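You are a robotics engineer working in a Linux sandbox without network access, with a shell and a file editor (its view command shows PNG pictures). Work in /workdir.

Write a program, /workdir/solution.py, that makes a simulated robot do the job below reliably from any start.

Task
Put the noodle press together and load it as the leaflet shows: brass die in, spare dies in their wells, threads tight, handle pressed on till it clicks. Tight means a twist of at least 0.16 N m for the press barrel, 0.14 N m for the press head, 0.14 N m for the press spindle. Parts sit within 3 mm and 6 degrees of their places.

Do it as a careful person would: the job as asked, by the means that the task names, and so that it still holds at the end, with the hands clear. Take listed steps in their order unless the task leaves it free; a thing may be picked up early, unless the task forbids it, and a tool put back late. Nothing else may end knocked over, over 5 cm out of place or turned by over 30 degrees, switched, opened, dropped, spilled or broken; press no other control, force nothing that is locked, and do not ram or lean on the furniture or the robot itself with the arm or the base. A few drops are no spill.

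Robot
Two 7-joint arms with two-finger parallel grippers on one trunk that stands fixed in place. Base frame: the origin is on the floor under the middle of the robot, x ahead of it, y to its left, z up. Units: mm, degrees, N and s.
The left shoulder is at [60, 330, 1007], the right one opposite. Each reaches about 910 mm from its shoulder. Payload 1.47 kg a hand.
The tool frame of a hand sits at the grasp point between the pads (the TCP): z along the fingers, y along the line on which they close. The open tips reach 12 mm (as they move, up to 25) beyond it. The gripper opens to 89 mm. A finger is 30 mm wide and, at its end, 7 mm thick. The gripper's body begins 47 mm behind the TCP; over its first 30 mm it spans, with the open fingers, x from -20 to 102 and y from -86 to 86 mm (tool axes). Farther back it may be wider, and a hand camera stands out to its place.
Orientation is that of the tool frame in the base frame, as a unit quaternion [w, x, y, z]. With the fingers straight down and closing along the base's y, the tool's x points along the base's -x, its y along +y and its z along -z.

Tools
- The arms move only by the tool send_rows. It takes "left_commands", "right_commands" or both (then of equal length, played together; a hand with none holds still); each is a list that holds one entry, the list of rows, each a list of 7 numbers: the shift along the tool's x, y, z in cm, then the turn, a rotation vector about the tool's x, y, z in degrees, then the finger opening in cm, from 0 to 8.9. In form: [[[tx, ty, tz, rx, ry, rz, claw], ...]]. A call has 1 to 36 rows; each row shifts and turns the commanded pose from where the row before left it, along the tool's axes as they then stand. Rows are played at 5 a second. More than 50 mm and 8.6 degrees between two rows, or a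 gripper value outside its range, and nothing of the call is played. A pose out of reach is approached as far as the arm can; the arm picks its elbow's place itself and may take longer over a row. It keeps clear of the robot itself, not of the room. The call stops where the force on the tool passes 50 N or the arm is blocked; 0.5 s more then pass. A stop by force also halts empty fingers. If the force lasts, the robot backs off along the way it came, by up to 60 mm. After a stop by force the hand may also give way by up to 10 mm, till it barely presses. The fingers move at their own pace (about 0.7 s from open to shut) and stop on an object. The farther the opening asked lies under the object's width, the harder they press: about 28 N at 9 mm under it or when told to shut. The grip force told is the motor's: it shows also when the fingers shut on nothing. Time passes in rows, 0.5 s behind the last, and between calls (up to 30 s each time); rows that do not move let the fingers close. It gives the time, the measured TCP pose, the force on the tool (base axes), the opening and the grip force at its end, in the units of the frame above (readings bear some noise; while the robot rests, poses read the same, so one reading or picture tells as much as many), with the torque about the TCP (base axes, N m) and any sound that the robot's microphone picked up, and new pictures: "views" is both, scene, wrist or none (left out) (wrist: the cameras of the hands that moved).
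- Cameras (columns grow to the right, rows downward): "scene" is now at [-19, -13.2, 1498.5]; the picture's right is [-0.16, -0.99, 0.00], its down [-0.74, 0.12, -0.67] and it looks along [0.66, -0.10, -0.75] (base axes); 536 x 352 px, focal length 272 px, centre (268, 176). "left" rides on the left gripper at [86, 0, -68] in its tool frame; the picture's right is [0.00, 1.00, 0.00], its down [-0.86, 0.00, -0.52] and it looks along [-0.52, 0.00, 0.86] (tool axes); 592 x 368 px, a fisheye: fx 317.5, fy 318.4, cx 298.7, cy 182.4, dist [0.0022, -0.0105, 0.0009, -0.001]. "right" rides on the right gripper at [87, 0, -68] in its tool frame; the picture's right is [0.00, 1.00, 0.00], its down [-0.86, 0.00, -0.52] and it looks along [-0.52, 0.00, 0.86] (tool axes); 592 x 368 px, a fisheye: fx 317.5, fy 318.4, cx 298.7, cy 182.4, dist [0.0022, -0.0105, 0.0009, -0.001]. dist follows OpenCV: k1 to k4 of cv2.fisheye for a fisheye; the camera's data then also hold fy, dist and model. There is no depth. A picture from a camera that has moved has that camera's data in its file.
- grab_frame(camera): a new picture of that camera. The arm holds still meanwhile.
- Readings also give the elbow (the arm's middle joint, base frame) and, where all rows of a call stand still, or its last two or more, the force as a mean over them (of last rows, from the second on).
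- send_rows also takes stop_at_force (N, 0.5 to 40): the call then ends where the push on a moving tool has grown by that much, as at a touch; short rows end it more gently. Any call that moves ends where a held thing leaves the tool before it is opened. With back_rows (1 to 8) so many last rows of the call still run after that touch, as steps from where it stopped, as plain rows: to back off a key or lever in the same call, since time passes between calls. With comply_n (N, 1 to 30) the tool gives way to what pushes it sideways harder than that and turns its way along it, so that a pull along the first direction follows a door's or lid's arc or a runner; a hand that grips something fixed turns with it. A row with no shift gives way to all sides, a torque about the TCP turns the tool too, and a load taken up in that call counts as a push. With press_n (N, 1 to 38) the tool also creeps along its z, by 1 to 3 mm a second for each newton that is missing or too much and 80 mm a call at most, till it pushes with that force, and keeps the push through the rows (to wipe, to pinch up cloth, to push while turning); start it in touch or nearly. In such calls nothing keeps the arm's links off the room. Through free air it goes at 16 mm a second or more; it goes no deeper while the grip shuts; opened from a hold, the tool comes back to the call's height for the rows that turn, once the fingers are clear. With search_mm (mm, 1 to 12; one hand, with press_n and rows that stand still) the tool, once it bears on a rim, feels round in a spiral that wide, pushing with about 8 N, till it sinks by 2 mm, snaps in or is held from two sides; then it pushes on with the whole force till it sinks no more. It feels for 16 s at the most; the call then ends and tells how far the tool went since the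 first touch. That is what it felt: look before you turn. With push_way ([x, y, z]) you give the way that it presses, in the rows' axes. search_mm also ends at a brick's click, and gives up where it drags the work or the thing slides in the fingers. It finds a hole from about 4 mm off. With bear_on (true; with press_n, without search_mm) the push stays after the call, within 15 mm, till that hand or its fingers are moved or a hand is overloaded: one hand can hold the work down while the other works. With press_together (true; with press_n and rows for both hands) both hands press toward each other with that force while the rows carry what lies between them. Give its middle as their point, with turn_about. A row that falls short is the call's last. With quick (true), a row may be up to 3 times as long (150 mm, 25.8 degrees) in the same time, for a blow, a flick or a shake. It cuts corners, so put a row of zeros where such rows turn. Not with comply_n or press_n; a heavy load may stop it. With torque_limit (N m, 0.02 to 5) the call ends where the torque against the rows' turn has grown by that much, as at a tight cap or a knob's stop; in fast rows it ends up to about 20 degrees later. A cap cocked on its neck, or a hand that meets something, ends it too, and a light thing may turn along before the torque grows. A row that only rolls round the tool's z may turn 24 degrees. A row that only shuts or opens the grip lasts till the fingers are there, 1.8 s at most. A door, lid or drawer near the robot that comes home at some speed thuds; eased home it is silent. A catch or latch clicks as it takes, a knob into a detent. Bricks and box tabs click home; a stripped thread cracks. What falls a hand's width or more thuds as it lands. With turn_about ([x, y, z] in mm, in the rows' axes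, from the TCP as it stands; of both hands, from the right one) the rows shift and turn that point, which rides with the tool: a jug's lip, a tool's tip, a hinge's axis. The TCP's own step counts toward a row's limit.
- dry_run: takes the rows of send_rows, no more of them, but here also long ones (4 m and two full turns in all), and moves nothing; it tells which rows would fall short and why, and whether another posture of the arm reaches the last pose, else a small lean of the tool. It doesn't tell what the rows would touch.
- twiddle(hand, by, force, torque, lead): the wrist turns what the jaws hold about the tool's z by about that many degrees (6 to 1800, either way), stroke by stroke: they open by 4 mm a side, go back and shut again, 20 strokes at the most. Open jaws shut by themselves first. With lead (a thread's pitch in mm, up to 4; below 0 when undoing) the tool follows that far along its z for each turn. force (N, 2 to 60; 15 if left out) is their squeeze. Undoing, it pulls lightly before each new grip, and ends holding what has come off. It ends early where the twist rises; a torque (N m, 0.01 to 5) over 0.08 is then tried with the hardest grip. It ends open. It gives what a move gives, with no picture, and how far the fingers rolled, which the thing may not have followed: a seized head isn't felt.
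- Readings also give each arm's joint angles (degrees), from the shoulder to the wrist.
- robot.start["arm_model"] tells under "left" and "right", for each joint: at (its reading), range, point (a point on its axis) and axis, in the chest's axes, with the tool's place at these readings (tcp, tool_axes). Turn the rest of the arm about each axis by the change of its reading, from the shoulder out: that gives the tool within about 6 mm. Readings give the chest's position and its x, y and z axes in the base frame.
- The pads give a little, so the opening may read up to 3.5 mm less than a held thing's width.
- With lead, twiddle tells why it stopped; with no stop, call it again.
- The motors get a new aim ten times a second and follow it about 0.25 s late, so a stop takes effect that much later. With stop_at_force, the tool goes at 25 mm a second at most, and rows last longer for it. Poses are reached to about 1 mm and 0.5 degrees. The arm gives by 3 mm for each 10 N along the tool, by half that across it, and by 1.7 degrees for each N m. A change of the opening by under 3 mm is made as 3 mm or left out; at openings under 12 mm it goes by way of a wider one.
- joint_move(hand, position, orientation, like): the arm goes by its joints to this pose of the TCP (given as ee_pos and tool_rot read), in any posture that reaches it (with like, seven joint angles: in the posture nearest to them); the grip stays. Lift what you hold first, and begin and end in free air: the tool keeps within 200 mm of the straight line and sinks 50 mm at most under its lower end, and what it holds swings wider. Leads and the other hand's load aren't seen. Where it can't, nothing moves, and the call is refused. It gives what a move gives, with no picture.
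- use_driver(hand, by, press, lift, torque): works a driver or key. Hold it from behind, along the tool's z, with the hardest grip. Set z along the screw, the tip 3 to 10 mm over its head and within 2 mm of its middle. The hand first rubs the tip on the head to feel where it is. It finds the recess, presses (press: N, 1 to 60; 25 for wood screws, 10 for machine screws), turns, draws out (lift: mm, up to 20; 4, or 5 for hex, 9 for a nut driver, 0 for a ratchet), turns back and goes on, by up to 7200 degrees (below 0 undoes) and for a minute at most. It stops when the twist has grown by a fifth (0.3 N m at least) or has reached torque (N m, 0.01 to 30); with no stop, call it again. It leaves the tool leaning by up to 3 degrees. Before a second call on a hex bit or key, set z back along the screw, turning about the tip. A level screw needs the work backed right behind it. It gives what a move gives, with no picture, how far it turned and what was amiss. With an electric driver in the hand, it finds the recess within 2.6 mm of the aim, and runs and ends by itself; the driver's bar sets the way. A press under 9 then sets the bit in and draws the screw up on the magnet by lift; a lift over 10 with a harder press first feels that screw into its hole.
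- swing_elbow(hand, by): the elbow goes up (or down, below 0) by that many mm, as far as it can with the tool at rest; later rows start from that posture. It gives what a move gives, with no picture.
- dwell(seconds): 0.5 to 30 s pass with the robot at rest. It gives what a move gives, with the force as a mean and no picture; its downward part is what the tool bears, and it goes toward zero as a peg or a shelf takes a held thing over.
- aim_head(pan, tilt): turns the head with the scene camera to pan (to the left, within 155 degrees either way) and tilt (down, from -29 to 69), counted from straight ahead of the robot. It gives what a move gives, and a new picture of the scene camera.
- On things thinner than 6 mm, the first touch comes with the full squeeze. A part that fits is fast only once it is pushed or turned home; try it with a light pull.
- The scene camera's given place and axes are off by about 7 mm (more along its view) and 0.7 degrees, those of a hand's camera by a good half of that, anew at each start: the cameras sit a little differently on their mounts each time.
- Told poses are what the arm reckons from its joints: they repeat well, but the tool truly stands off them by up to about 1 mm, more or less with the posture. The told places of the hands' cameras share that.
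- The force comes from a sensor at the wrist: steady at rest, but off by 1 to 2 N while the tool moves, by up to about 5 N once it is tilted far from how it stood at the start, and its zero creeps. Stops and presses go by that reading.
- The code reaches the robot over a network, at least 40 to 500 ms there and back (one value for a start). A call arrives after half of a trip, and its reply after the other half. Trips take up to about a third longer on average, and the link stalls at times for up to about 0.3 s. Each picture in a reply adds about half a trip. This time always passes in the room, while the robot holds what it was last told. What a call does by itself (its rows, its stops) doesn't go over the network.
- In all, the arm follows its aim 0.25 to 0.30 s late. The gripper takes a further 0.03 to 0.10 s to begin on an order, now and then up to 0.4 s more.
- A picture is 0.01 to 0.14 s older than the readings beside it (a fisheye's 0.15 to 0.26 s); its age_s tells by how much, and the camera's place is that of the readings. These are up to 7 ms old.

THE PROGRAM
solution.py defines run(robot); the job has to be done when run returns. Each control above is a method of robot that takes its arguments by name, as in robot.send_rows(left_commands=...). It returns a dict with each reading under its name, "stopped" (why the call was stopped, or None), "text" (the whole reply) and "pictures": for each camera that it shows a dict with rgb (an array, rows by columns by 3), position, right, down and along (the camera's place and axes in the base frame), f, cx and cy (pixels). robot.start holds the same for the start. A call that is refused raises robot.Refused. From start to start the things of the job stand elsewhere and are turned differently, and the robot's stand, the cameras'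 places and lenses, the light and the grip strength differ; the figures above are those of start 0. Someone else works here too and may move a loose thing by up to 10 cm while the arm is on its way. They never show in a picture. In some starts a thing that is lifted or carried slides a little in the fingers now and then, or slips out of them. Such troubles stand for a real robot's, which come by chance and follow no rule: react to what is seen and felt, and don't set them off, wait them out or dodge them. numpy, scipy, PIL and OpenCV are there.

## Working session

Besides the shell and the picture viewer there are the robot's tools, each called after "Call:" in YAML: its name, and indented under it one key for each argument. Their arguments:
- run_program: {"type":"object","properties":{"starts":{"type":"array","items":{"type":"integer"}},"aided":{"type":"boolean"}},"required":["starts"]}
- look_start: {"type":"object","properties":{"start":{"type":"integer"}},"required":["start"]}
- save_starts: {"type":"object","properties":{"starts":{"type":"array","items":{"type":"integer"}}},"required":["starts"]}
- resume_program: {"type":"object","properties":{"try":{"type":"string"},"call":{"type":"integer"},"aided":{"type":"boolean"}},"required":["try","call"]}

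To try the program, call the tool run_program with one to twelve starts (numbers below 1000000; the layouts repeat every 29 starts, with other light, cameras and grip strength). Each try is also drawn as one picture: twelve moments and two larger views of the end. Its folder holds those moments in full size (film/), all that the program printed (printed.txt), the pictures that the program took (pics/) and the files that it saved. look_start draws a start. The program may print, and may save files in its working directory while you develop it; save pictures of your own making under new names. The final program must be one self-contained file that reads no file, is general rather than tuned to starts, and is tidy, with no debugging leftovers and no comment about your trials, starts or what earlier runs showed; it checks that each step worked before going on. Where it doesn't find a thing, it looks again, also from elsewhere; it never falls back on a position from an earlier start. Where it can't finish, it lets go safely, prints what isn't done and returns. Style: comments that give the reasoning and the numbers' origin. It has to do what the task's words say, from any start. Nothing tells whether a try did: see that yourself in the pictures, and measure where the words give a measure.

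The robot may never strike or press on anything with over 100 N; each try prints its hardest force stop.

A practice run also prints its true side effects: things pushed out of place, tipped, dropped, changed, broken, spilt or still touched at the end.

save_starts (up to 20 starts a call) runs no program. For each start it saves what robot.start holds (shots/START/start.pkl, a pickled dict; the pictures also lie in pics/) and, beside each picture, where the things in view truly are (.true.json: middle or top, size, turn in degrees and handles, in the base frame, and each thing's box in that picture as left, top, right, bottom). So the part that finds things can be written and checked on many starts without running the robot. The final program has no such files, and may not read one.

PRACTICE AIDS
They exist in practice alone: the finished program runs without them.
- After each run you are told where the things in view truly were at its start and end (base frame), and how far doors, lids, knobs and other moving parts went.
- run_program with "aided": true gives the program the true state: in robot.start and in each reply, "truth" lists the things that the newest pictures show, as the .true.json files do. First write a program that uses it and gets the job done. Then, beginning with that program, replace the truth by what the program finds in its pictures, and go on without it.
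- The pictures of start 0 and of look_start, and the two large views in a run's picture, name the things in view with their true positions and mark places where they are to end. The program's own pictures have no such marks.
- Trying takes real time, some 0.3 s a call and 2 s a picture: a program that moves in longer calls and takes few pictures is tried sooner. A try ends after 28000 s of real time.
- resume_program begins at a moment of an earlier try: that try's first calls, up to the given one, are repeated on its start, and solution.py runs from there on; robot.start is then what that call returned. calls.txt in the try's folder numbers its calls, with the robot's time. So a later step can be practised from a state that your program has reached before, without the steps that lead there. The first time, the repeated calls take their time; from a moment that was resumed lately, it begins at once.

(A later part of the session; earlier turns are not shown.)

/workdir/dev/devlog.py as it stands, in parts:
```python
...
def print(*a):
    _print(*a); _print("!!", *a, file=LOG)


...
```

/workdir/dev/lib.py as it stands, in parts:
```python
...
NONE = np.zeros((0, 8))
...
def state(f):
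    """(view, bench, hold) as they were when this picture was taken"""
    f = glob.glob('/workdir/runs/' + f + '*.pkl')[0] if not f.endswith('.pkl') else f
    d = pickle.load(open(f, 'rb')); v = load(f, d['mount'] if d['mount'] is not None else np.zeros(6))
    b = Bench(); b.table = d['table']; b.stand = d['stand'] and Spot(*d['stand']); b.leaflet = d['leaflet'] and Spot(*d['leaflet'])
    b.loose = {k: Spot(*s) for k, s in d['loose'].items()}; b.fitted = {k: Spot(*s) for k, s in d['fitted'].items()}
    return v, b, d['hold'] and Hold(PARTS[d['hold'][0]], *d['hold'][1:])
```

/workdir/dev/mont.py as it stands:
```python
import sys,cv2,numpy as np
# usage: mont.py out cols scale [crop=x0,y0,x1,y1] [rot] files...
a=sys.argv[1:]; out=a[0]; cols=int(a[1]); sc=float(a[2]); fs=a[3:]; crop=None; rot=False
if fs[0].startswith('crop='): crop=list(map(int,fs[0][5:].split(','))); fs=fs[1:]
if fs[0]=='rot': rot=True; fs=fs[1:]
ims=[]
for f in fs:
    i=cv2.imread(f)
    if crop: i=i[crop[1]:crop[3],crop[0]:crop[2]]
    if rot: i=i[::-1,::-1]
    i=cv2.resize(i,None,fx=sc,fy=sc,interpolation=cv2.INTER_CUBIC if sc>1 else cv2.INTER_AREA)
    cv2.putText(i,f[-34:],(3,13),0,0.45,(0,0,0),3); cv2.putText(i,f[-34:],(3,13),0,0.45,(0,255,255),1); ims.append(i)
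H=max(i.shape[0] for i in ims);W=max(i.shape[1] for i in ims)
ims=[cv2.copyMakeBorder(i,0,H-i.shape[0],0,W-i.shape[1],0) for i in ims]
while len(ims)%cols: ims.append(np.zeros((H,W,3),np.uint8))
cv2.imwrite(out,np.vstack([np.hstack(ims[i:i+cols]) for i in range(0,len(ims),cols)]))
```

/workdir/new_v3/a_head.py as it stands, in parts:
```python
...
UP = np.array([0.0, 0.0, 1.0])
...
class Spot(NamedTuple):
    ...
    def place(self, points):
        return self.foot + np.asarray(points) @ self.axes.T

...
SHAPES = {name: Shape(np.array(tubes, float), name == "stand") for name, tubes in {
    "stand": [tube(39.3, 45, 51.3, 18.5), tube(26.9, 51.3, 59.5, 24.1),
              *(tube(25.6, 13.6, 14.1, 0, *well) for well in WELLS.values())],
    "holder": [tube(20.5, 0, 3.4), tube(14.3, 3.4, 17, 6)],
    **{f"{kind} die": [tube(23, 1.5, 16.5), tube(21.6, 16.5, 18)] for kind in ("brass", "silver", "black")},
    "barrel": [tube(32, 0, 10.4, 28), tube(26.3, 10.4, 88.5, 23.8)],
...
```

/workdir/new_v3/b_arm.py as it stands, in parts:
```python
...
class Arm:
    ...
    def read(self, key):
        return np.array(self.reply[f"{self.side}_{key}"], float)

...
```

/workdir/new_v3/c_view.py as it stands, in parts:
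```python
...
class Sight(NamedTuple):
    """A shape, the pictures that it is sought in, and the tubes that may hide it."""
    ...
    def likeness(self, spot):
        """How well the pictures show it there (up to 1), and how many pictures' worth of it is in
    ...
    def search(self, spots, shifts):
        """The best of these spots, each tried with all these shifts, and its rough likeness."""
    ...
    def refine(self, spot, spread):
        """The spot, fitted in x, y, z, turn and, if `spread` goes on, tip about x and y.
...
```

View /tmp/m.png

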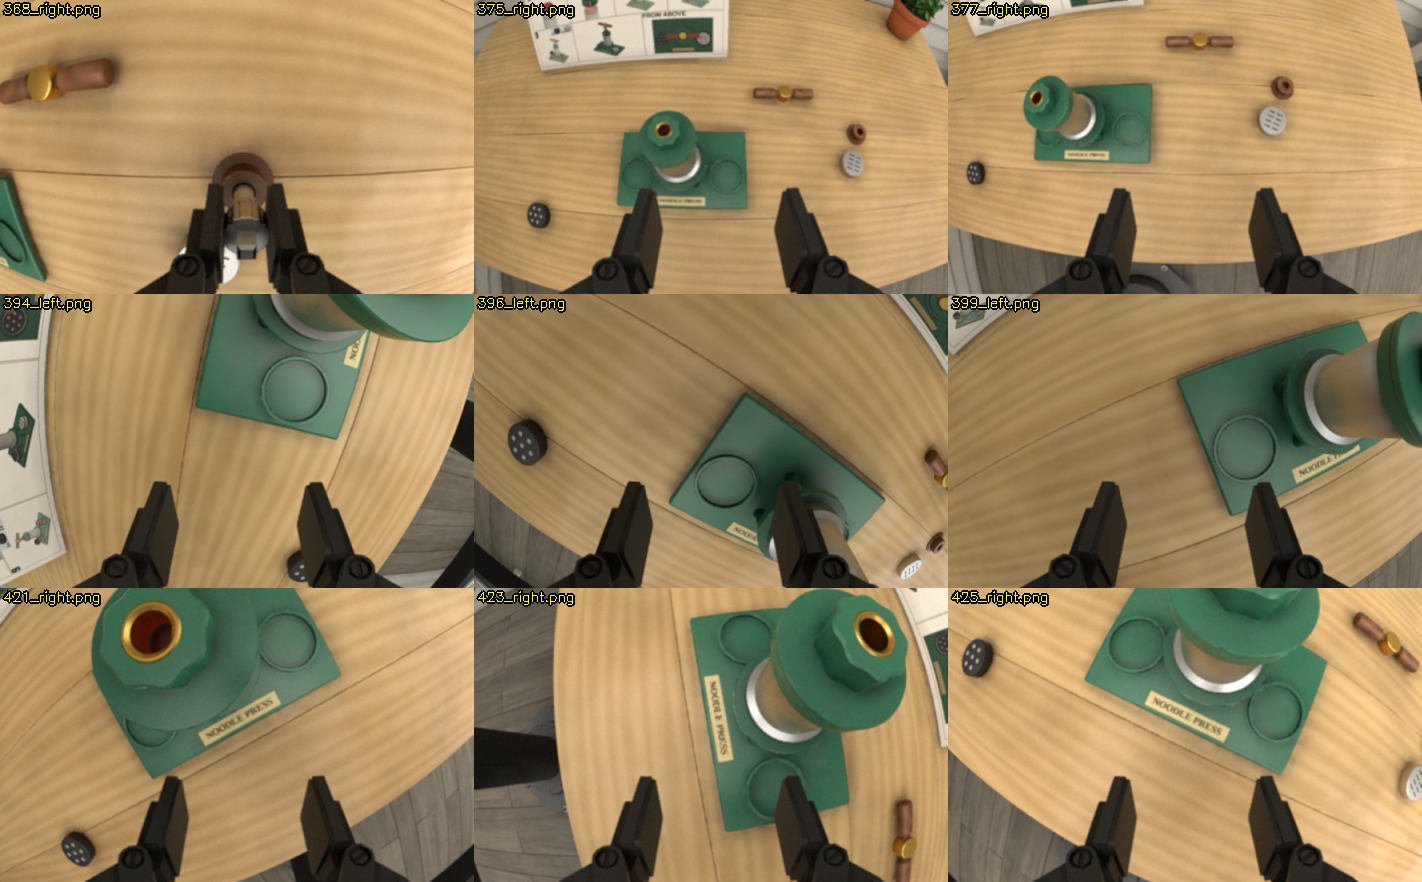

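```bash
cd /workdir; cat dev/x1.py; grep -n -A75 "plan handle" runs/049_start203/log.txt | cut -c1-150
```

```text
def run(robot):
    j = Job(robot)
    for arm in j.arms: arm.unwind(j.home(arm))
    j.get_ready()
    for name in ("handle", "brass die", "piston", "black die", "silver die"):
        try:
            j.examine(name)
            s = j.bench.loose[name]
            j.bench.loose[name] = j.bench.settled(name, Spot.at(s.foot, s.way, 180))
            for k in range(3):
                j.stand_up(PARTS[name])
                j.examine(name)
                s = j.bench.loose[name]
                if s.tilt < 1: break
                if name == "handle" and s.tilt < 100: j.bench.loose[name] = resting(name, s.place(10 * UP) * (1, 1, 0) + j.bench.point(0, 0), s.way + 90, 90)
        except (Trouble, robot.Refused) as e:
            print(name, e); j.free_hand(); j.survey()
357:* plan handle right lean22 tilt0 take0 foot[-11.2   0.0  29.6] put[724.3 -60.9 969.1] h77 l22 sw110 real903
358-   TRUTH MOVED spindle [725.0, -60.0, 930.0] [725.0, -60.0, 911.0] 0
359-* v060_r_pick_handle locate lk0.59 err[-0.6 -0.8 -0.6] tilt 0/0 way 77/-103.0
360-* v061_r_pick_handle locate lk0.63 err[-0.4 -0.2 -0.6] tilt 0/0 way 77/-103.0
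361- pick<fetch t783 r n1 h78 l22 d[0.0 0.0 0.0] F[-0.1 -0.1 -0.1] Tz-0.04 g45.6/0  
362- pick<fetch t785 r n5 h78 l22 d[ 0.3 -0.2 -0.0] F[-0.1 -0.1 -0.3] Tz-0.04 g45.6/0  
363- pick<fetch t787 r n0 h78 l22 d[-0.1  0.1  0.0] F[-0.2  0.0 -0.3] Tz-0.04 g25.9/28  
364-* v062_r_pick_handle locate lk0.59 err[-0.3 -0.1 -0.6] tilt 0/1 way 77/-103.0
365- pick<fetch t788 r n2 h78 l22 d[ 0.2 -0.1  0.0] F[-0.3 -0.2 -1.1] Tz-0.06 g25.9/28 foot11.0  
366-* v063_r_fetch_handle slide lk0.59 by[0.0 0.0 0.0] err[0.3 0.7 0.0] tilt 0/0 way 76/-104.0
367-* v063_r_fetch_handle refit lk0.45 err[-0.8 -0.1 -0.6]
368- lower<key t795 r n2 h77 l22 d[ 0.1 -0.4  0.3] F[-0.1 -0.2 -1.2] Tz-0.04 g25.9/28 foot219.3  
369- lower<key t796 r n1 h77 l22 d[ 0.4  0.5 -0.3] F[-0.2  0.0 -1.1] Tz-0.05 g25.9/28 foot218.7  
370- lower<key t797 r n1 h77 l22 d[ 0.4  0.4 -0.2] F[-0.3 -0.1 -1.1] Tz-0.05 g25.9/27 foot218.8  
371- lower<key t799 r n14 h77 l22 d[0.0 0.0 0.0] F[ 0.0 -0.3 -0.5] Tz-0.05 g25.9/28 foot211.5  the force on the tool changed by as much as was a 
372- key<fit_handle t800 r n1 h77 l22 d[-0.4 -0.1  2.5] F[1.1 0.2 2.3] Tz-0.05 g25.9/28 foot211.0  
373- turn<key t802 r n2 h73 l22 d[-0.2 -0.2  2.5] F[0.3 0.2 3.2] Tz-0.04 g25.9/28 foot211.0  
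374- turn<key t803 r n1 h70 l22 d[-0.4 -0.3  2.5] F[0.9 0.6 3.4] Tz-0.04 g25.9/28 foot211.0  
375- turn<key t804 r n1 h65 l22 d[-0.4 -0.2  2.6] F[0.6 0.6 3.0] Tz-0.05 g25.9/28 foot211.1  
376- turn<key t806 r n1 h61 l22 d[-0.4 -0.0  2.8] F[0.3 0.8 3.1] Tz-0.04 g25.9/28 foot211.3  
377- turn<key t807 r n1 h58 l22 d[-0.8 -0.1  3.0] F[0.3 0.6 3.3] Tz-0.02 g25.9/28 foot211.5  
378- turn<key t808 r n1 h54 l23 d[-1.0 -0.2  3.1] F[0.8 1.1 2.9] Tz-0.04 g25.9/27 foot211.6  
379- turn<key t809 r n1 h49 l22 d[-0.9  0.1  3.2] F[0.1 0.2 3.7] Tz-0.03 g25.9/28 foot211.7  
380- turn<key t811 r n1 h46 l23 d[-1.0 -0.1  3.2] F[-0.2  0.9  4.3] Tz-0.04 g25.9/28 foot211.7  
381- turn<key t812 r n1 h42 l23 d[-1.0  0.2  3.3] F[-0.2  0.7  3.9] Tz-0.04 g25.9/28 foot211.8  
382- turn<key t813 r n1 h38 l23 d[-1.1 -0.0  3.3] F[0.6 0.5 4.1] Tz-0.03 g25.9/28 foot211.8  
383- turn<key t814 r n1 h34 l23 d[-1.0 -0.0  3.3] F[0.4 1.0 3.5] Tz-0.05 g25.9/28 foot211.8  
384- turn<key t816 r n1 h30 l23 d[-1.2  0.3  3.3] F[0.2 1.1 3.7] Tz-0.04 g25.9/28 foot211.8  
385- turn<key t817 r n1 h26 l22 d[-1.1  0.2  3.3] F[0.6 1.7 3.8] Tz-0.04 g25.9/28 foot211.8  
386- turn<key t818 r n1 h22 l22 d[-1.1  0.3  3.2] F[0.4 1.5 3.8] Tz-0.05 g25.9/28 foot211.7  
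387- turn<key t819 r n1 h18 l23 d[-1.2  0.7  3.2] F[-0.1  0.8  4.2] Tz-0.02 g25.9/28 foot211.7  
388- turn<key t821 r n1 h14 l22 d[-1.1  0.6  3.2] F[0.9 1.0 3.1] Tz-0.02 g25.9/28 foot211.7  
389- turn<key t822 r n1 h10 l22 d[-1.4  0.6  3.1] F[0.4 1.0 3.1] Tz-0.03 g25.9/28 foot211.6  
390- turn<key t823 r n1 h7 l22 d[-1.2  0.4  3.0] F[0.5 1.0 2.9] Tz-0.05 g25.9/28 foot211.5  
391- turn<key t824 r n1 h2 l22 d[-1.5  0.4  3.0] F[0.2 1.4 3.2] Tz-0.04 g25.9/28 foot211.5  
392- turn<key t826 r n1 h-2 l22 d[-1.5  0.6  2.7] F[0.0 1.4 3.1] Tz-0.06 g25.9/28 foot211.2  
393- turn<key t827 r n1 h-5 l22 d[-1.8  0.1  2.9] F[-0.1  1.2  3.5] Tz-0.04 g25.9/28 foot211.4  
394- turn<key t828 r n1 h-9 l22 d[-1.5  0.5 -0.5] F[ 1.6  2.4 -0.1] Tz-0.03 g25.9/28 foot208.0  
395- key<fit_handle t830 r n7 h-9 l22 d[ 0.4 -0.1  3.6] F[0.3 2.4 3.5] Tz-0.03 g25.9/28 foot202.6  
396-* tighten zero -0.03 spindle 0.230
397- let_go<fit_handle t833 r n0 h-9 l22 d[ 0.4 -0.1  3.8] F[-0.0  0.2  0.2] Tz-0.05 g38.1/0 foot202.8  
398- let_go<fit_handle t834 r n3 h-9 l22 d[ 0.1 -0.6 -2.7] F[-0.1  0.0 -0.1] Tz-0.03 g38.1/0  
399- click<fit_handle t838 r n0 h22 l14 d[-0.1  0.1  0.0] F[ 0.1 -0.3 -0.1] Tz-0.03 g0.0/22  
400- click<fit_handle t841 r n14 h22 l14 d[0.0 0.0 0.0] F[-0.1 -0.6  1.1] Tz-0.03 g0.0/22  the force on the tool changed by as much as was a 
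401- click<fit_handle t843 r n1 h22 l14 d[0.1 0.4 2.6] F[-0.2 -0.4  3.9] Tz-0.03 g0.0/22  
402- click<fit_handle t844 r n1 h22 l14 d[0.4 0.6 5.5] F[-0.7 -0.6  6.6] Tz-0.04 g0.0/22  
403- click<fit_handle t846 r n1 h22 l14 d[0.7 0.7 8.5] F[-1.2 -0.1  9.6] Tz-0.03 g0.0/22  
404- click<fit_handle t847 r n1 h22 l15 d[ 0.8  0.6 11.5] F[ 0.1  0.0 12.4] Tz-0.03 g0.0/22  
405- click<fit_handle t849 r n1 h22 l15 d[ 0.9  1.0 14.4] F[-0.8 -1.0 15.5] Tz-0.03 g0.0/22  
406- click<fit_handle t850 r n1 h22 l15 d[ 1.2  1.3 17.4] F[-1.6 -0.6 18.6] Tz-0.04 g0.0/22  
407- click<fit_handle t852 r n1 h22 l15 d[ 1.6  1.5 20.3] F[-2.7 -1.0 21.6] Tz-0.03 g0.0/22  
408- click<fit_handle t853 r n1 h22 l16 d[ 2.1  1.6 23.3] F[-0.7  0.0 23.6] Tz-0.04 g0.0/22  
409- click<fit_handle t854 r n1 h22 l16 d[ 1.9  1.3 26.1] F[-2.1 -0.3 26.1] Tz-0.04 g0.0/22  snap
410- click<fit_handle t856 r n5 h22 l14 d[-0.1  0.4 -0.6] F[ 0.0 -0.1 -0.3] Tz-0.04 g0.0/22  
411-* plan black die left lean-19 tilt0 take110 foot[11.4  0.0 29.1] put[709.8   8.0 778.7] h102 l-19 sw0 real1034
412-   TRUTH MOVED handle [725.0, -60.0, 974.0] [725.0, -60.0, 947.0] 0
413-* v064_l_regard_black_die refit lk0.53 err[-0.6  0.4 -0.6]
414-* v065_l_pick_black_die locate lk0.77 err[-0.4 -0.1 -0.6]
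415-* v066_l_pick_black_die locate lk0.66 err[-0.2 -0.2 -0.6]
416- pick<fetch t874 l n1 h110 l-19 d[0.6 0.8 0.7] F[0.3 0.5 0.0] Tz0.00 g60.5/0  
417- pick<fetch t876 l n5 h110 l-19 d[-0.2 -0.4  0.1] F[0.2 0.4 0.2] Tz0.00 g60.5/0  
418- pick<fetch t877 l n1 h110 l-19 d[-0.3  0.4  0.3] F[0.1 0.3 0.2] Tz0.00 g60.5/0  
419- pick<fetch t878 l n1 h110 l-18 d[ 0.1 -0.5 -0.7] F[0.3 0.4 0.1] Tz-0.01 g60.5/0  
420- pick<fetch t880 l n0 h110 l-18 d[ 0.2 -0.5 -0.5] F[ 0.2  0.5 -0.0] Tz-0.01 g45.6/28  
421-* v067_l_pick_black_die locate lk0.49 err[-0.2 -0.2 -0.6]
422- pick<fetch t882 l n2 h110 l-18 d[-0.3  0.7  0.0] F[ 0.3  0.5 -0.4] Tz-0.01 g45.6/28 foot11.0  
423-* v068_l_fetch_black_die slide lk0.31 by[ 5.8  0.0 17.1] err[  0.3  -0.4 -19.0]
424-* v068_l_fetch_black_die refit lk0.50 err[-0.7 -1.0 -0.6]
425- lower<set_in t886 l n2 h102 l-19 d[ 0.5 -0.6 -0.0] F[ 0.5  0.4 -0.3] Tz-0.02 g45.6/28 foot21.5  
426- lower<set_in t887 l n1 h102 l-19 d[ 0.1  0.9 -0.1] F[ 0.3  0.5 -0.3] Tz-0.02 g45.6/28 foot21.4  
427- lower<set_in t888 l n1 h103 l-19 d[ 0.1 -0.2 -0.2] F[ 0.4  0.3 -0.1] Tz-0.01 g45.6/28 foot21.3  
428- lower<set_in t891 l n8 h103 l-18 d[-0.0 -0.4 -0.3] F[ 0.3  0.2 -0.1] Tz0.00 g45.6/27 foot9.7  
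429- let_go<set_in t892 l n0 h102 l-18 d[-0.0 -0.3 -0.4] F[0.3 0.4 0.1] Tz-0.01 g58.3/0 foot9.6  
430- let_go<set_in t894 l n1 h102 l-18 d[0.3 0.0 0.5] F[0.3 0.4 0.2] Tz0.00 g58.3/0  
431-* v069_l_regard_black_die refit lk0.55 err[-0.7  0.4 -0.6]
432-* v069_l_regard_black_die seated True lk0.66 true [709.0, 9.0, 757.0] 0 stand [725.0, -60.0, 765.0]
```

```bash
cd /workdir/runs/048_start200/pics; ls *.png | tail -62 | tr '\n' ' '; echo; cd ../../048_start203/pics;  ls *.png | tail -52 | tr '\n' ' '
```

```text
315_right.png 317_right.png 321_right.png 324_right.png 337_right.png 479_right.png 481_right.png 483_right.png 485_right.png 488_left.png 490_left.png 492_left.png 494_left.png 496_left.png 517_right.png 519_right.png 524_right.png 527_right.png 603_right.png 606_right.png 608_right.png 610_right.png 614_left.png 616_left.png 618_left.png 620_left.png 622_left.png 625_left.png 627_left.png 631_right.png 633_right.png 638_right.png 645_right.png 647_right.png 649_right.png 651_right.png 653_right.png 660_right.png 663_right.png 706_left.png 708_left.png 710_left.png 714_left.png 716_left.png 718_left.png 720_left.png 724_right.png 726_right.png 728_right.png 730_right.png 734_left.png 736_left.png 738_left.png 743_left.png 746_left.png 754_left.png 757_right.png 759_right.png 761_right.png 765_right.png 768_right.png 777_right.png 
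266_left.png 268_left.png 274_left.png 277_left.png 288_left.png 340_right.png 342_right.png 348_right.png 351_right.png 362_right.png 519_right.png 521_right.png 526_right.png 528_right.png 530_right.png 532_right.png 536_left.png 538_left.png 540_left.png 542_left.png 545_right.png 547_right.png 551_right.png 555_right.png 601_right.png 603_right.png 605_right.png 607_right.png 611_left.png 613_left.png 615_left.png 617_left.png 635_left.png 637_left.png 639_left.png 645_left.png 648_left.png 656_left.png 658_left.png 660_left.png 662_left.png 666_right.png 668_right.png 670_right.png 672_right.png 674_right.png 676_right.png 680_right.png 682_right.png 688_right.png 691_right.png 697_right.png 
```

```bash
cd /workdir/runs; python3 /workdir/dev/mont.py /tmp/m.png 3 0.8 049_start203/v068*.png 048_start200/pics/{524,527,603,622,625,627,638,645}_*.png 048_start203/pics/{551,555,601}_*.png; cat ../dev/lib.py
```

```text
import pickle, glob, time, sys, os
for f in os.environ.get('MODS','a_head c_view d_eyes b_arm e_plan f_job').split(): exec(compile(open(f'/workdir/new/{f}.py').read(), f, 'exec'))
np.set_printoptions(suppress=True, precision=2, linewidth=200)
NONE = np.zeros((0, 8))
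def load(f, mount=np.zeros(6)):
    d = pickle.load(open(f, 'rb')); pic = dict(d['pic']); pic['rgb'] = cv2.imread(f[:-3] + 'png')[..., ::-1]
    v = View(pic, d['tcp'][0], d['gap'], mount); v.d = d; v.f = f
    return v
def views(run, pat, mounts=None):
    return [load(f, mounts[f.split('/')[-1][5]] if mounts else np.zeros(6)) for f in sorted(glob.glob(f'/workdir/runs/{run}/v*{pat}.pkl'))]
def draw(v, items, sc=2, crop=None, text=''):
    im = cv2.resize(np.ascontiguousarray(v.picture['rgb'][..., ::-1]), None, fx=sc, fy=sc, interpolation=cv2.INTER_CUBIC)
    allp=[]
    for name, spot, *others in items:
        e = finger_edges(v.gap)[::3] if isinstance(name,str) and name=='fingers' else v.visible(SHAPES[name] if isinstance(name,str) else name, spot, others[0] if others else NONE, 3)[0]
        for u in v.traced(e, spot)[0]:
            cv2.circle(im, (int(round((u.real + .5) * sc - .5)), int(round((u.imag + .5) * sc - .5))), 1, (255, 255, 0), -1); allp.append(u)
    if crop:
        c=np.mean(allp)*sc if allp else 300+200j; im=cv2.copyMakeBorder(im,crop,crop,crop,crop,0); im=im[int(c.imag)+crop//2:int(c.imag)+crop//2+crop,int(c.real)+crop//2:int(c.real)+crop//2+crop].copy()
    t=v.f[14:-4].replace('start','')
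    for i,s in enumerate([t,text]):
        cv2.putText(im, s, (3, 13+15*i), 0, .42, (0, 0, 0), 3); cv2.putText(im, s, (3, 13+15*i), 0, .42, (0, 255, 255), 1)
    return im
def sheet(ims, cols, out='/tmp/m.png'):
    ims=list(ims)
    while len(ims) % cols: ims.append(0 * ims[0])
    cv2.imwrite(out, np.vstack([np.hstack(ims[i:i + cols]) for i in range(0, len(ims), cols)]))
def true_spot(t, name):
    h = 60 if name == 'stand' else PARTS[name].height
    return Spot.at(np.array(t['centre']) - h / 2 * UP, t['yaw'] + (90 if name == 'stand' else 0))
RUNS=[f'028_start{i}' for i in range(100,112)]
def state(f):
    """(view, bench, hold) as they were when this picture was taken"""
    f = glob.glob('/workdir/runs/' + f + '*.pkl')[0] if not f.endswith('.pkl') else f
    d = pickle.load(open(f, 'rb')); v = load(f, d['mount'] if d['mount'] is not None else np.zeros(6))
    b = Bench(); b.table = d['table']; b.stand = d['stand'] and Spot(*d['stand']); b.leaflet = d['leaflet'] and Spot(*d['leaflet'])
    b.loose = {k: Spot(*s) for k, s in d['loose'].items()}; b.fitted = {k: Spot(*s) for k, s in d['fitted'].items()}
    return v, b, d['hold'] and Hold(PARTS[d['hold'][0]], *d['hold'][1:])
```

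View /tmp/m.png

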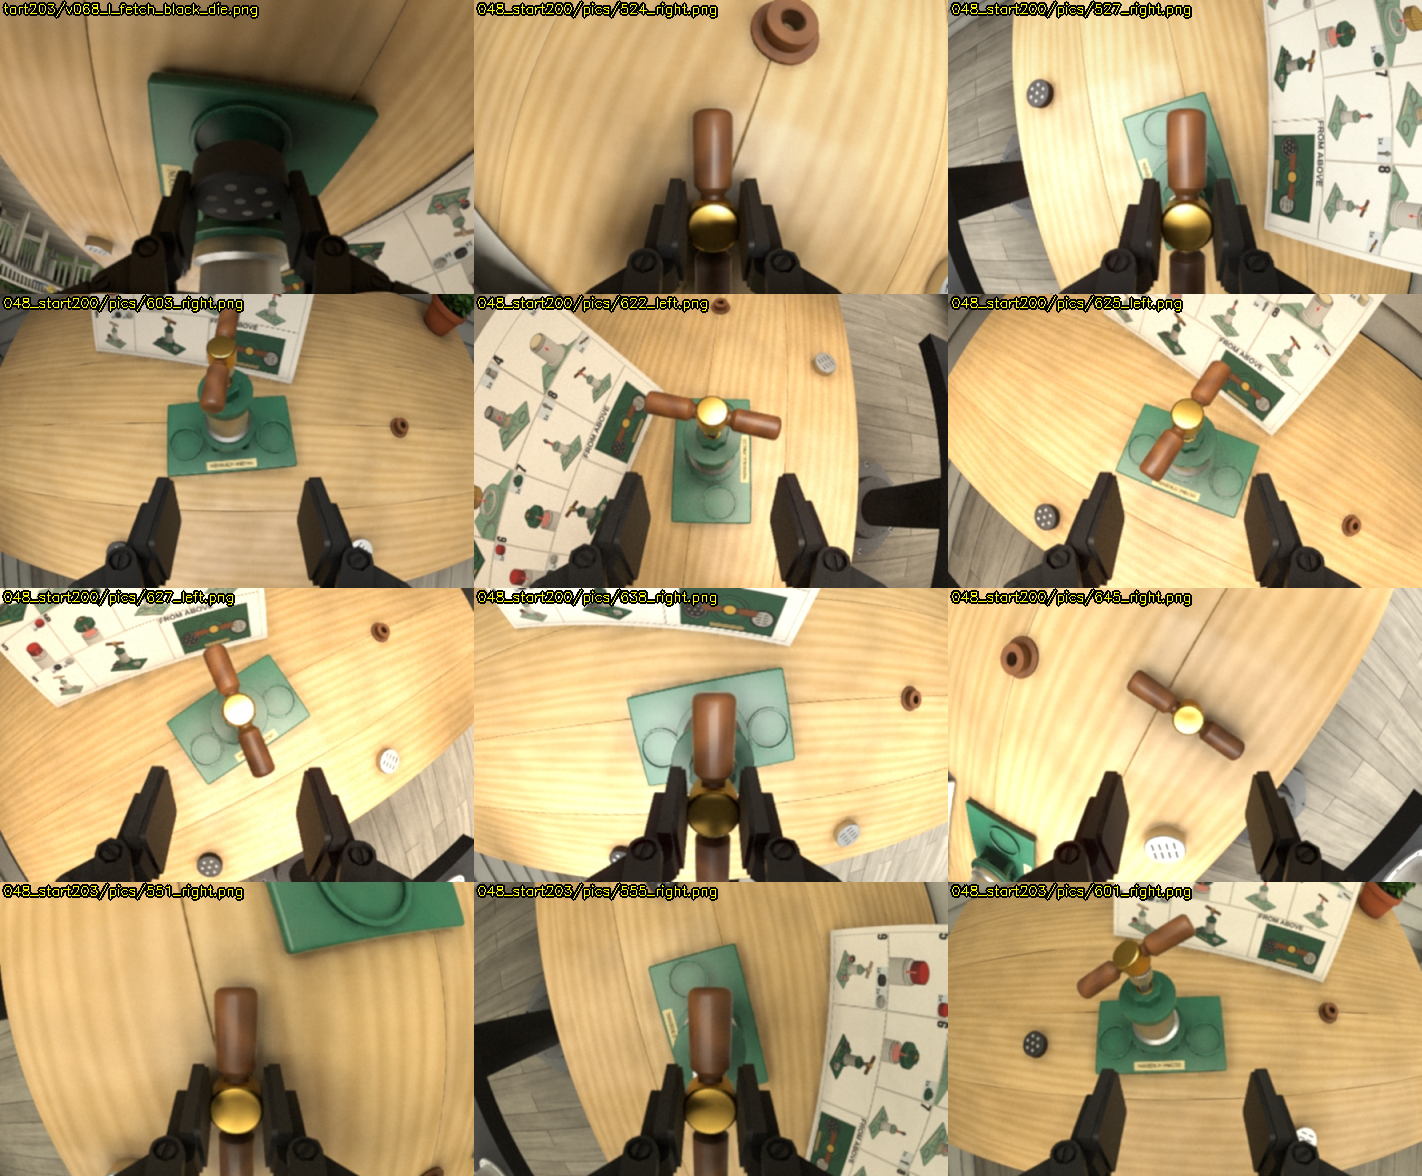

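```bash
cd /workdir; sed -n 500,580p runs/048_start203/calls.txt | awk 'NR>1{printf "%s:%.1f ", $1,$2-p} {p=$2} END{print ""}'; sed -n 473,548p runs/048_start200/calls.txt | awk 'NR>1{printf "%s:%.1f ", $1,$2-p} {p=$2} END{print ""}'
cat > solution.py <<'E'
def run(robot):
    print(robot.start["text"][:1500])
    r = robot.grab_frame(camera="right")
    for t in r.get("truth", []): print(t["name"], t["centre"], t["yaw"], t["tilt"])
E
```

```text
501:4.3 502:0.2 503:1.6 504:1.0 505:2.3 506:1.2 507:1.2 508:1.3 509:1.5 510:1.6 511:1.3 512:2.5 513:1.2 514:1.3 515:1.2 516:1.1 517:1.7 518:1.3 519:3.1 520:1.4 521:1.7 522:2.7 523:1.3 524:1.9 525:1.4 526:1.5 527:1.4 528:1.5 529:1.4 530:1.5 531:1.4 532:1.5 533:1.5 534:1.4 535:1.5 536:1.4 537:2.0 538:1.5 539:1.4 540:1.5 541:1.5 542:1.5 543:1.5 544:1.4 545:2.1 546:2.5 547:0.1 548:2.0 549:0.1 550:1.9 551:0.2 552:1.9 553:0.1 554:1.8 555:2.2 556:1.8 557:0.2 558:1.9 559:0.1 560:2.0 561:0.1 562:1.9 563:0.1 564:5.7 565:1.3 566:2.4 567:1.5 568:1.4 569:1.5 570:1.6 571:1.4 572:1.5 573:1.4 574:1.5 575:1.4 576:1.5 577:1.4 578:1.9 579:4.2 580:0.1 
474:5.7 475:0.1 476:1.6 477:1.1 478:1.0 479:2.0 480:1.1 481:1.4 482:1.3 483:1.3 484:1.2 485:1.3 486:1.2 487:1.3 488:1.2 489:1.3 490:1.2 491:1.3 492:1.3 493:1.2 494:1.3 495:1.3 496:1.2 497:1.3 498:1.2 499:1.3 500:1.2 501:1.3 502:1.2 503:1.3 504:1.3 505:1.2 506:1.3 507:1.2 508:1.3 509:1.6 510:1.4 511:3.9 512:1.1 513:2.0 514:1.0 515:1.3 516:1.3 517:1.2 518:1.3 519:1.3 520:1.2 521:1.4 522:1.2 523:1.3 524:1.3 525:1.2 526:1.3 527:1.2 528:1.3 529:1.2 530:1.3 531:1.2 532:1.3 533:1.3 534:1.2 535:1.3 536:1.2 537:1.3 538:1.2 539:1.3 540:1.3 541:1.2 542:1.3 543:1.2 544:1.5 545:1.2 546:1.8 547:2.1 548:2.3 
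```

Call:
resume_program:
  try: "048_start203"
  call: 543
  aided: true

```text
start 203: the program ran to its end; ended at 1035 s after 1 calls; force stops 0; side effects: none; picture: runs/050_start203/film.png
truly, at the start (base frame, mm): noodle press stand middle [725.0, -60.0, 765.0], turned -88.0 degrees; brass die middle [622.0, 111.0, 744.0], turned -110.0 degrees; dough roll middle [583.0, -119.0, 757.0], turned -107.0 degrees; press piston middle [604.0, -409.0, 747.0], turned -78.0 degrees; silver die middle [548.0, -282.0, 744.0], turned -118.0 degrees; black die middle [706.0, 161.0, 744.0], turned -52.0 degrees; press barrel middle [748.0, 262.0, 780.0], turned -84.0 degrees; press head middle [834.0, 158.0, 751.0], turned -66.0 degrees; press spindle middle [765.0, -365.0, 773.0], turned -90.0 degrees; press handle middle [696.0, -242.0, 745.0], turned -103.0 degrees
truly, at the end (base frame, mm): noodle press stand middle [725.0, -60.0, 765.0], turned -88.0 degrees; brass die middle [725.0, -60.0, 796.0], turned -120.0 degrees; dough roll middle [725.0, -62.0, 827.0], turned -106.0 degrees; press piston middle [725.0, -60.0, 861.0], turned -46.0 degrees; silver die middle [548.0, -282.0, 744.0], turned -118.0 degrees; black die middle [706.0, 161.0, 744.0], turned -52.0 degrees; press barrel middle [725.0, -60.0, 833.0], turned -61.0 degrees; press head middle [725.0, -60.0, 886.0], turned -7.0 degrees; press spindle middle [725.0, -60.0, 911.0], turned -161.0 degrees; press handle middle [723.0, -56.0, 954.0], turned -71.0 degrees; leaflet middle [972.0, -188.0, 868.0], turned -104.0 degrees
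t: 1035.2
left_ee_pos: [539.3, 419.9, 974.6]
left_tool_rot: [-0.002, 0.985, -0.001, 0.173]
left_contact_force: [0.5, 0.6, -0.1]
left_torque: [-0.08, 0.07, -0.03]
left_finger_gap: 60.5
left_finger_force: 0.2
left_joint angles: [3.2, -9.6, -14.6, 132.6, 2.3, 37.2, -13.3]
left_elbow: [62.0, 343.0, 1304.1]
right_ee_pos: [731.2, -57.0, 998.8]
right_tool_rot: [-0.022, 0.974, 0.192, 0.121]
right_contact_force: [-0.3, -0.4, -0.4]
right_torque: [0.06, -0.07, -0.04]
right_finger_gap: 0.0
right_finger_force: 22.8
right_joint angles: [25.4, 44.3, -6.5, 52.2, 4.9, 69.6, -2.2]
right_elbow: [281.0, -231.0, 1180.0]
right joints allow a turn about the tool's z of: [190.0, -180.0]
chest position: [-0.0, -0.0, 1007.1]
chest axes: [[1.0, 0.0, 0.0], [0.0, 1.0, 0.0], [0.0, 0.0, 1.0]]
head pan, tilt: [-2.0, 48.8]
stops so far: 1
noodle press stand [725.0, -60.0, 765.0] -88.0 0
brass die [725.0, -60.0, 796.0] -120.0 0
dough roll [725.0, -62.0, 827.0] -106.0 0
press piston [725.0, -60.0, 861.0] -46.0 0
silver die [548.0, -282.0, 744.0] -118.0 0
black die [706.0, 161.0, 744.0] -52.0 0
press barrel [725.0, -60.0, 833.0] -61.0 0
press head [725.0, -60.0, 886.0] -7.0 0
press spindle [725.0, -60.0, 911.0] -161.0 0
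press handle [723.0, -56.0, 954.0] -71.0 28
leaflet [972.0, -188.0, 868.0] -104.0 0
```

Call:
resume_program:
  try: "048_start203"
  call: 512
  aided: true

```text
start 203: the program ran to its end; ended at 987 s after 1 calls; force stops 0; side effects: noodle handle is still touched; picture: runs/051_start203/film.png
truly, at the start (base frame, mm): noodle press stand middle [725.0, -60.0, 765.0], turned -88.0 degrees; brass die middle [622.0, 111.0, 744.0], turned -110.0 degrees; dough roll middle [583.0, -119.0, 757.0], turned -107.0 degrees; press piston middle [604.0, -409.0, 747.0], turned -78.0 degrees; silver die middle [548.0, -282.0, 744.0], turned -118.0 degrees; black die middle [706.0, 161.0, 744.0], turned -52.0 degrees; press barrel middle [748.0, 262.0, 780.0], turned -84.0 degrees; press head middle [834.0, 158.0, 751.0], turned -66.0 degrees; press spindle middle [765.0, -365.0, 773.0], turned -90.0 degrees; press handle middle [696.0, -242.0, 745.0], turned -103.0 degrees
truly, at the end (base frame, mm): noodle press stand middle [725.0, -60.0, 765.0], turned -88.0 degrees; brass die middle [725.0, -60.0, 796.0], turned -120.0 degrees; dough roll middle [725.0, -62.0, 827.0], turned -106.0 degrees; press piston middle [725.0, -60.0, 861.0], turned -46.0 degrees; silver die middle [548.0, -282.0, 744.0], turned -118.0 degrees; black die middle [706.0, 161.0, 744.0], turned -52.0 degrees; press barrel middle [725.0, -60.0, 833.0], turned -61.0 degrees; press head middle [725.0, -60.0, 886.0], turned -7.0 degrees; press spindle middle [725.0, -60.0, 911.0], turned -161.0 degrees; press handle middle [726.0, -60.0, 958.0], turned -103.0 degrees; leaflet middle [972.0, -188.0, 868.0], turned -104.0 degrees
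t: 987.0
left_ee_pos: [539.3, 419.9, 974.6]
left_tool_rot: [-0.002, 0.985, -0.001, 0.173]
left_contact_force: [0.6, 0.8, -0.1]
left_torque: [-0.1, 0.07, -0.03]
left_finger_gap: 60.5
left_finger_force: 0.2
left_joint angles: [3.2, -9.6, -14.6, 132.6, 2.3, 37.2, -13.3]
left_elbow: [62.0, 343.0, 1304.1]
right_ee_pos: [725.7, -60.7, 975.4]
right_tool_rot: [-0.116, 0.769, 0.611, 0.149]
right_contact_force: [0.1, 0.1, -1.4]
right_torque: [0.03, -0.01, -0.04]
right_finger_gap: 25.9
right_finger_force: 28.0
right_joint angles: [12.0, 44.9, 8.3, 55.8, 13.7, 68.7, -63.4]
right_elbow: [297.0, -272.0, 1178.0]
right joints allow a turn about the tool's z of: [250.0, -120.0]
chest position: [-0.0, -0.0, 1007.1]
chest axes: [[1.0, 0.0, 0.0], [0.0, 1.0, 0.0], [0.0, 0.0, 1.0]]
head pan, tilt: [-2.0, 48.8]
stopped in row 9 (right hand): the force on the tool changed by as much as was asked; the commanded pose now lies on the row's line, as far along as the tool got
noodle press stand [725.0, -60.0, 765.0] -88.0 0
brass die [725.0, -60.0, 796.0] -120.0 0
dough roll [725.0, -62.0, 827.0] -106.0 0
press piston [725.0, -60.0, 861.0] -46.0 0
silver die [548.0, -282.0, 744.0] -118.0 0
black die [706.0, 161.0, 744.0] -52.0 0
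press barrel [725.0, -60.0, 833.0] -61.0 0
press head [725.0, -60.0, 886.0] -7.0 0
press spindle [725.0, -60.0, 911.0] -161.0 0
press handle [726.0, -60.0, 958.0] -103.0 2
leaflet [972.0, -188.0, 868.0] -104.0 0
```

Call:
resume_program:
  try: "048_start203"
  call: 520
  aided: true

```text
start 203: the program ran to its end; ended at 999 s after 1 calls; force stops 0; side effects: noodle handle is still touched; picture: runs/052_start203/film.png
truly, at the start (base frame, mm): noodle press stand middle [725.0, -60.0, 765.0], turned -88.0 degrees; brass die middle [622.0, 111.0, 744.0], turned -110.0 degrees; dough roll middle [583.0, -119.0, 757.0], turned -107.0 degrees; press piston middle [604.0, -409.0, 747.0], turned -78.0 degrees; silver die middle [548.0, -282.0, 744.0], turned -118.0 degrees; black die middle [706.0, 161.0, 744.0], turned -52.0 degrees; press barrel middle [748.0, 262.0, 780.0], turned -84.0 degrees; press head middle [834.0, 158.0, 751.0], turned -66.0 degrees; press spindle middle [765.0, -365.0, 773.0], turned -90.0 degrees; press handle middle [696.0, -242.0, 745.0], turned -103.0 degrees
truly, at the end (base frame, mm): noodle press stand middle [725.0, -60.0, 765.0], turned -88.0 degrees; silver die middle [548.0, -282.0, 744.0], turned -118.0 degrees; black die middle [706.0, 161.0, 744.0], turned -52.0 degrees; press barrel middle [725.0, -60.0, 833.0], turned -61.0 degrees; press head middle [725.0, -60.0, 886.0], turned -7.0 degrees; press spindle middle [725.0, -60.0, 911.0], turned -161.0 degrees; press handle middle [720.0, -55.0, 954.0], turned -95.0 degrees; leaflet middle [972.0, -188.0, 868.0], turned -104.0 degrees
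t: 999.2
left_ee_pos: [539.3, 419.9, 974.6]
left_tool_rot: [-0.002, 0.985, -0.001, 0.173]
left_contact_force: [0.3, 0.7, -0.1]
left_mean force: [0.48, 0.74, 0.01]
left_torque: [-0.09, 0.04, -0.03]
left_finger_gap: 60.5
left_finger_force: 0.1
left_joint angles: [3.2, -9.6, -14.6, 132.6, 2.3, 37.2, -13.3]
left_elbow: [61.9, 343.1, 1303.9]
right_ee_pos: [723.7, -58.6, 972.0]
right_tool_rot: [-0.118, 0.767, 0.613, 0.147]
right_contact_force: [-0.4, -0.1, -0.8]
right_mean force: [-0.2, -0.13, -0.51]
right_torque: [0.06, -0.06, -0.05]
right_finger_gap: 38.1
right_finger_force: 0.6
right_joint angles: [12.0, 44.8, 8.7, 56.5, 13.4, 68.4, -63.4]
right_elbow: [296.1, -272.0, 1177.9]
right joints allow a turn about the tool's z of: [250.0, -120.0]
chest position: [-0.0, -0.0, 1007.1]
chest axes: [[1.0, 0.0, 0.0], [0.0, 1.0, 0.0], [0.0, 0.0, 1.0]]
head pan, tilt: [-2.0, 48.8]
noodle press stand [725.0, -60.0, 765.0] -88.0 0
silver die [548.0, -282.0, 744.0] -118.0 0
black die [706.0, 161.0, 744.0] -52.0 0
press barrel [725.0, -60.0, 833.0] -61.0 0
press head [725.0, -60.0, 886.0] -7.0 0
press spindle [725.0, -60.0, 911.0] -161.0 0
press handle [720.0, -55.0, 954.0] -95.0 36
leaflet [972.0, -188.0, 868.0] -104.0 0
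```

Call:
resume_program:
  try: "048_start200"
  call: 540
  aided: true

```text
start 200: the program ran to its end; ended at 986 s after 1 calls; force stops 0; side effects: noodle handle is still touched; picture: runs/053_start200/film.png
truly, at the start (base frame, mm): noodle press stand middle [745.0, -44.0, 765.0], turned -84.0 degrees; brass die middle [541.0, 38.0, 744.0], turned -126.0 degrees; dough roll middle [625.0, -112.0, 757.0], turned -101.0 degrees; press piston middle [592.0, -412.0, 747.0], turned -97.0 degrees; silver die middle [550.0, -249.0, 744.0], turned -52.0 degrees; black die middle [543.0, 125.0, 744.0], turned -106.0 degrees; press barrel middle [702.0, 243.0, 780.0], turned -98.0 degrees; press head middle [679.0, 119.0, 751.0], turned -79.0 degrees; press spindle middle [765.0, -365.0, 773.0], turned -90.0 degrees; press handle middle [767.0, -253.0, 745.0], turned -69.0 degrees
truly, at the end (base frame, mm): noodle press stand middle [745.0, -44.0, 765.0], turned -84.0 degrees; brass die middle [745.0, -45.0, 796.0], turned -126.0 degrees; dough roll middle [746.0, -44.0, 827.0], turned -97.0 degrees; press piston middle [745.0, -44.0, 861.0], turned -65.0 degrees; silver die middle [550.0, -249.0, 744.0], turned -52.0 degrees; black die middle [543.0, 125.0, 744.0], turned -106.0 degrees; press barrel middle [745.0, -44.0, 833.0], turned -73.0 degrees; press head middle [745.0, -44.0, 885.0], turned -47.0 degrees; press spindle middle [745.0, -44.0, 911.0], turned -91.0 degrees; press handle middle [745.0, -44.0, 955.0], turned -7.0 degrees; leaflet middle [985.0, 29.0, 868.0], turned -103.0 degrees
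t: 985.9
left_ee_pos: [540.3, 420.2, 974.5]
left_tool_rot: [0.001, 0.985, 0.0, 0.174]
left_contact_force: [0.4, 0.2, 0.0]
left_mean force: [0.43, 0.16, -0.02]
left_torque: [-0.04, 0.04, -0.04]
left_finger_gap: 33.6
left_finger_force: 0.0
left_joint angles: [-12.0, -9.1, 0.1, 132.3, 6.9, 37.3, -16.6]
left_elbow: [65.9, 331.0, 1305.1]
right_ee_pos: [744.4, -43.7, 976.8]
right_tool_rot: [0.06, 0.943, -0.197, 0.262]
right_contact_force: [-1.2, -3.3, 1.0]
right_mean force: [-1.6, -3.7, 1.46]
right_torque: [0.09, 0.11, 0.53]
right_finger_gap: 26.0
right_finger_force: 27.8
right_joint angles: [42.1, 44.8, -22.4, 62.4, -10.7, 56.0, 56.7]
right_elbow: [251.9, -183.1, 1180.1]
right joints allow a turn about the tool's z of: [130.0, -240.0]
chest position: [0.1, 0.0, 1007.3]
chest axes: [[1.0, 0.0, 0.0001], [0.0, 1.0, 0.0001], [-0.0001, -0.0001, 1.0]]
head pan, tilt: [-5.5, 48.6]
noodle press stand [745.0, -44.0, 765.0] -84.0 0
brass die [745.0, -45.0, 796.0] -126.0 0
dough roll [746.0, -44.0, 827.0] -97.0 0
press piston [745.0, -44.0, 861.0] -65.0 0
silver die [550.0, -249.0, 744.0] -52.0 0
black die [543.0, 125.0, 744.0] -106.0 0
press barrel [745.0, -44.0, 833.0] -73.0 0
press head [745.0, -44.0, 885.0] -47.0 0
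press spindle [745.0, -44.0, 911.0] -91.0 0
press handle [745.0, -44.0, 955.0] -7.0 0
leaflet [985.0, 29.0, 868.0] -103.0 0
```

```bash
cd /workdir; grep -h -E "slide lk" runs/03[0-5]*/log.txt runs/049*/log.txt | awk '{print $2, $4}' | sed 's/v[0-9]*_._fetch_//; s/lk//' | sort | awk '{a[$1]=a[$1]" "$2} END{for(k in a) print k, a[k]}'
```

```text
silver_die  0.49 0.50 0.51 0.52 0.54 0.55 0.56 0.58 0.58 0.59 0.61 0.61 0.62 0.62 0.62 0.63 0.64 0.64 0.65 0.65 0.65 0.66 0.66 0.67 0.67 0.67 0.67 0.68 0.68 0.68 0.69 0.69 0.72
spindle  0.36 0.43 0.43 0.46 0.47 0.48 0.48 0.48 0.49 0.49 0.50 0.50 0.51 0.51 0.51 0.52 0.53 0.53 0.55 0.55 0.56 0.57 0.57 0.57 0.57 0.57 0.59 0.59 0.59 0.60 0.60
barrel  0.48 0.51 0.51 0.51 0.52 0.52 0.52 0.52 0.53 0.53 0.53 0.53 0.55 0.55 0.55 0.56 0.56 0.56 0.57 0.59 0.59 0.60 0.61 0.63 0.63 0.64 0.64 0.65 0.66 0.68 0.70 0.72 0.74
dough  0.16 0.17 0.17 0.18 0.18 0.18 0.18 0.18 0.19 0.20 0.20 0.21 0.22 0.23 0.24 0.25 0.25 0.26 0.27 0.28 0.28 0.30 0.32 0.33 0.34 0.35 0.38 0.40 0.43 0.44 0.45 0.47 0.64
piston  0.58 0.59 0.60 0.62 0.63 0.63 0.63 0.63 0.64 0.64 0.64 0.64 0.64 0.64 0.64 0.65 0.65 0.65 0.65 0.65 0.66 0.66 0.66 0.67 0.67 0.68 0.68 0.68 0.68 0.68 0.70
brass_die  0.54 0.57 0.58 0.58 0.59 0.60 0.60 0.60 0.61 0.61 0.61 0.62 0.62 0.62 0.62 0.62 0.62 0.62 0.63 0.63 0.64 0.64 0.64 0.64 0.65 0.66 0.66 0.66 0.66 0.67 0.67 0.68 0.70
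head  0.53 0.54 0.54 0.54 0.55 0.55 0.56 0.56 0.56 0.57 0.57 0.57 0.58 0.58 0.58 0.59 0.60 0.61 0.61 0.63 0.64 0.64 0.65 0.65 0.67 0.67 0.67 0.67 0.68 0.69 0.71
handle  0.32 0.36 0.50 0.51 0.52 0.52 0.53 0.53 0.54 0.55 0.56 0.56 0.57 0.57 0.58 0.58 0.58 0.58 0.59 0.59 0.59 0.60 0.60 0.60 0.60 0.61 0.61 0.61 0.62 0.63
black_die  0.31 0.36 0.36 0.37 0.43 0.43 0.44 0.44 0.45 0.45 0.46 0.46 0.47 0.47 0.47 0.47 0.47 0.48 0.48 0.48 0.49 0.49 0.49 0.50 0.50 0.51 0.51 0.51 0.52 0.52 0.52 0.53 0.53 0.54
```

```bash
cd /workdir; for f in runs/03[125]*/log.txt; do awk -v f=$f '/^ key<fit_handle/{s=$5" "$NF; n=0; t=""} /^ turn<tighten/{for(i=1;i<=NF;i++) if($i ~ /^Tz/) t=t" "substr($i,3)} /^\* tighten/{if(s!="" && t!="") print substr(f,6,12), s, t; s=""; t=""}' $f; done; grep -h -c "turn<key" runs/03[125]*/log.txt | tr '\n' ' '
```

```text
031_start2/l h63 a  -0.03 -0.02 -0.02 -0.03 -0.02 0.13 0.01 0.02 0.14 0.03 0.12 0.19 0.14 0.15 0.11 0.08 0.01 -0.01 0.14 0.21
031_start3/l h71 foot201.2  0.01 0.01 0.02 0.02 0.03 0.25
032_start20/ h47 foot202.2  -0.01 -0.02 0.01 0.00 0.00 -0.01 0.00 0.00 0.01 -0.01 0.00 0.00 0.00 0.01 0.01 0.02 0.01 0.00 -0.03 0.00 0.15 0.05 0.08 0.06 0.24
032_start22/ h7 foot202.3  0.00 -0.01 0.00 0.01 0.02 0.02 0.03 0.22 0.20 0.10 0.13 0.27
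035_start8/l h73 foot201.9  0.00 -0.01 0.00 -0.01 -0.01 0.01 0.00 -0.01 -0.01 0.01 0.01 0.00 0.00 -0.01 0.00 0.00 0.00 0.00 -0.01 0.00 0.01 0.01 0.01 0.01 0.01 0.02 0.19 0.18 0.19 0.14 0.15 0.22 0.22 0.24
3 4 2 2 16 16 0 28 12 15 12 0 165 16 16 13 46 12 18 16 12 13 13 0 60 1 
```

```bash
cd /workdir; cat > dev/t21.py <<'E'
exec(open('/workdir/dev/lib.py').read())
# slide: likeness without and with the slide
for f in sorted(glob.glob('/workdir/runs/03[1256]*/v*_fetch_*.pkl')+glob.glob('/workdir/runs/049*/v*_fetch_*.pkl')):
    try: v,b,hold=state(f)
    except Exception as e: continue
    if hold is None: continue
    name,spot=hold.part.name,hold.spot(v.hand)
    sight=Sight(SHAPES[name],[v],NONE)
    found=sight.refine(sight.search([spot],np.arange(-17,4,0.5)[:,None]*UP)[0],(0,0,3))
    d=spot.foot[2]-found.foot[2]
    t=v.d['truth'].get(name)
    td=t and spot.place(hold.part.height/2*UP)[2]-t['centre'][2]
    if abs(d)>2.5 or (td and abs(td)>2.5): print(f[14:-4],'d %.1f'%d,'true',td and round(td,1),'lk0 %.2f lk %.2f'%(sight.likeness(spot)[0],sight.likeness(found)[0]))
E
export OMP_NUM_THREADS=1 OPENBLAS_NUM_THREADS=1; python3 dev/t21.py
```

```text
032_start11/v068_r_fetch_handle d 2.6 true 0.7 lk0 0.52 lk 0.56
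032_start15/v054_r_fetch_handle d 2.5 true 0.1 lk0 0.56 lk 0.61
032_start19/v069_l_fetch_black_die d 2.6 true 0.6 lk0 0.18 lk 0.34
032_start22/v034_r_fetch_dough d -4.0 true -0.8 lk0 0.14 lk 0.16
032_start23/v039_l_fetch_barrel d 1.9 true 4.3 lk0 0.49 lk 0.53
035_start20/v059_l_fetch_black_die d 16.9 true 0.4 lk0 0.38 lk 0.35
035_start26/v086_l_fetch_black_die d 16.5 true 0.7 lk0 0.38 lk 0.36
035_start28/v068_r_fetch_handle d 2.9 true -0.1 lk0 0.51 lk 0.53
035_start28/v073_l_fetch_black_die d 15.5 true -1.0 lk0 0.41 lk 0.36
036_start31/v049_l_fetch_barrel d 9.2 true 14.4 lk0 0.22 lk 0.33
036_start31/v135_l_fetch_spindle d 2.9 true 1.7 lk0 0.55 lk 0.56
036_start31/v145_l_fetch_black_die d 16.4 true -0.6 lk0 0.42 lk 0.36
036_start32/v109_l_fetch_black_die d 16.4 true -0.9 lk0 0.44 lk 0.40
036_start33/v029_l_fetch_barrel d 16.0 true 16.8 lk0 0.29 lk 0.64
036_start33/v130_l_fetch_black_die d 15.6 true -0.1 lk0 0.43 lk 0.38
036_start34/v079_r_fetch_piston d 4.6 true 4.0 lk0 0.43 lk 0.68
049_start203/v068_l_fetch_black_die d 18.1 true -0.9 lk0 0.36 lk 0.31
```

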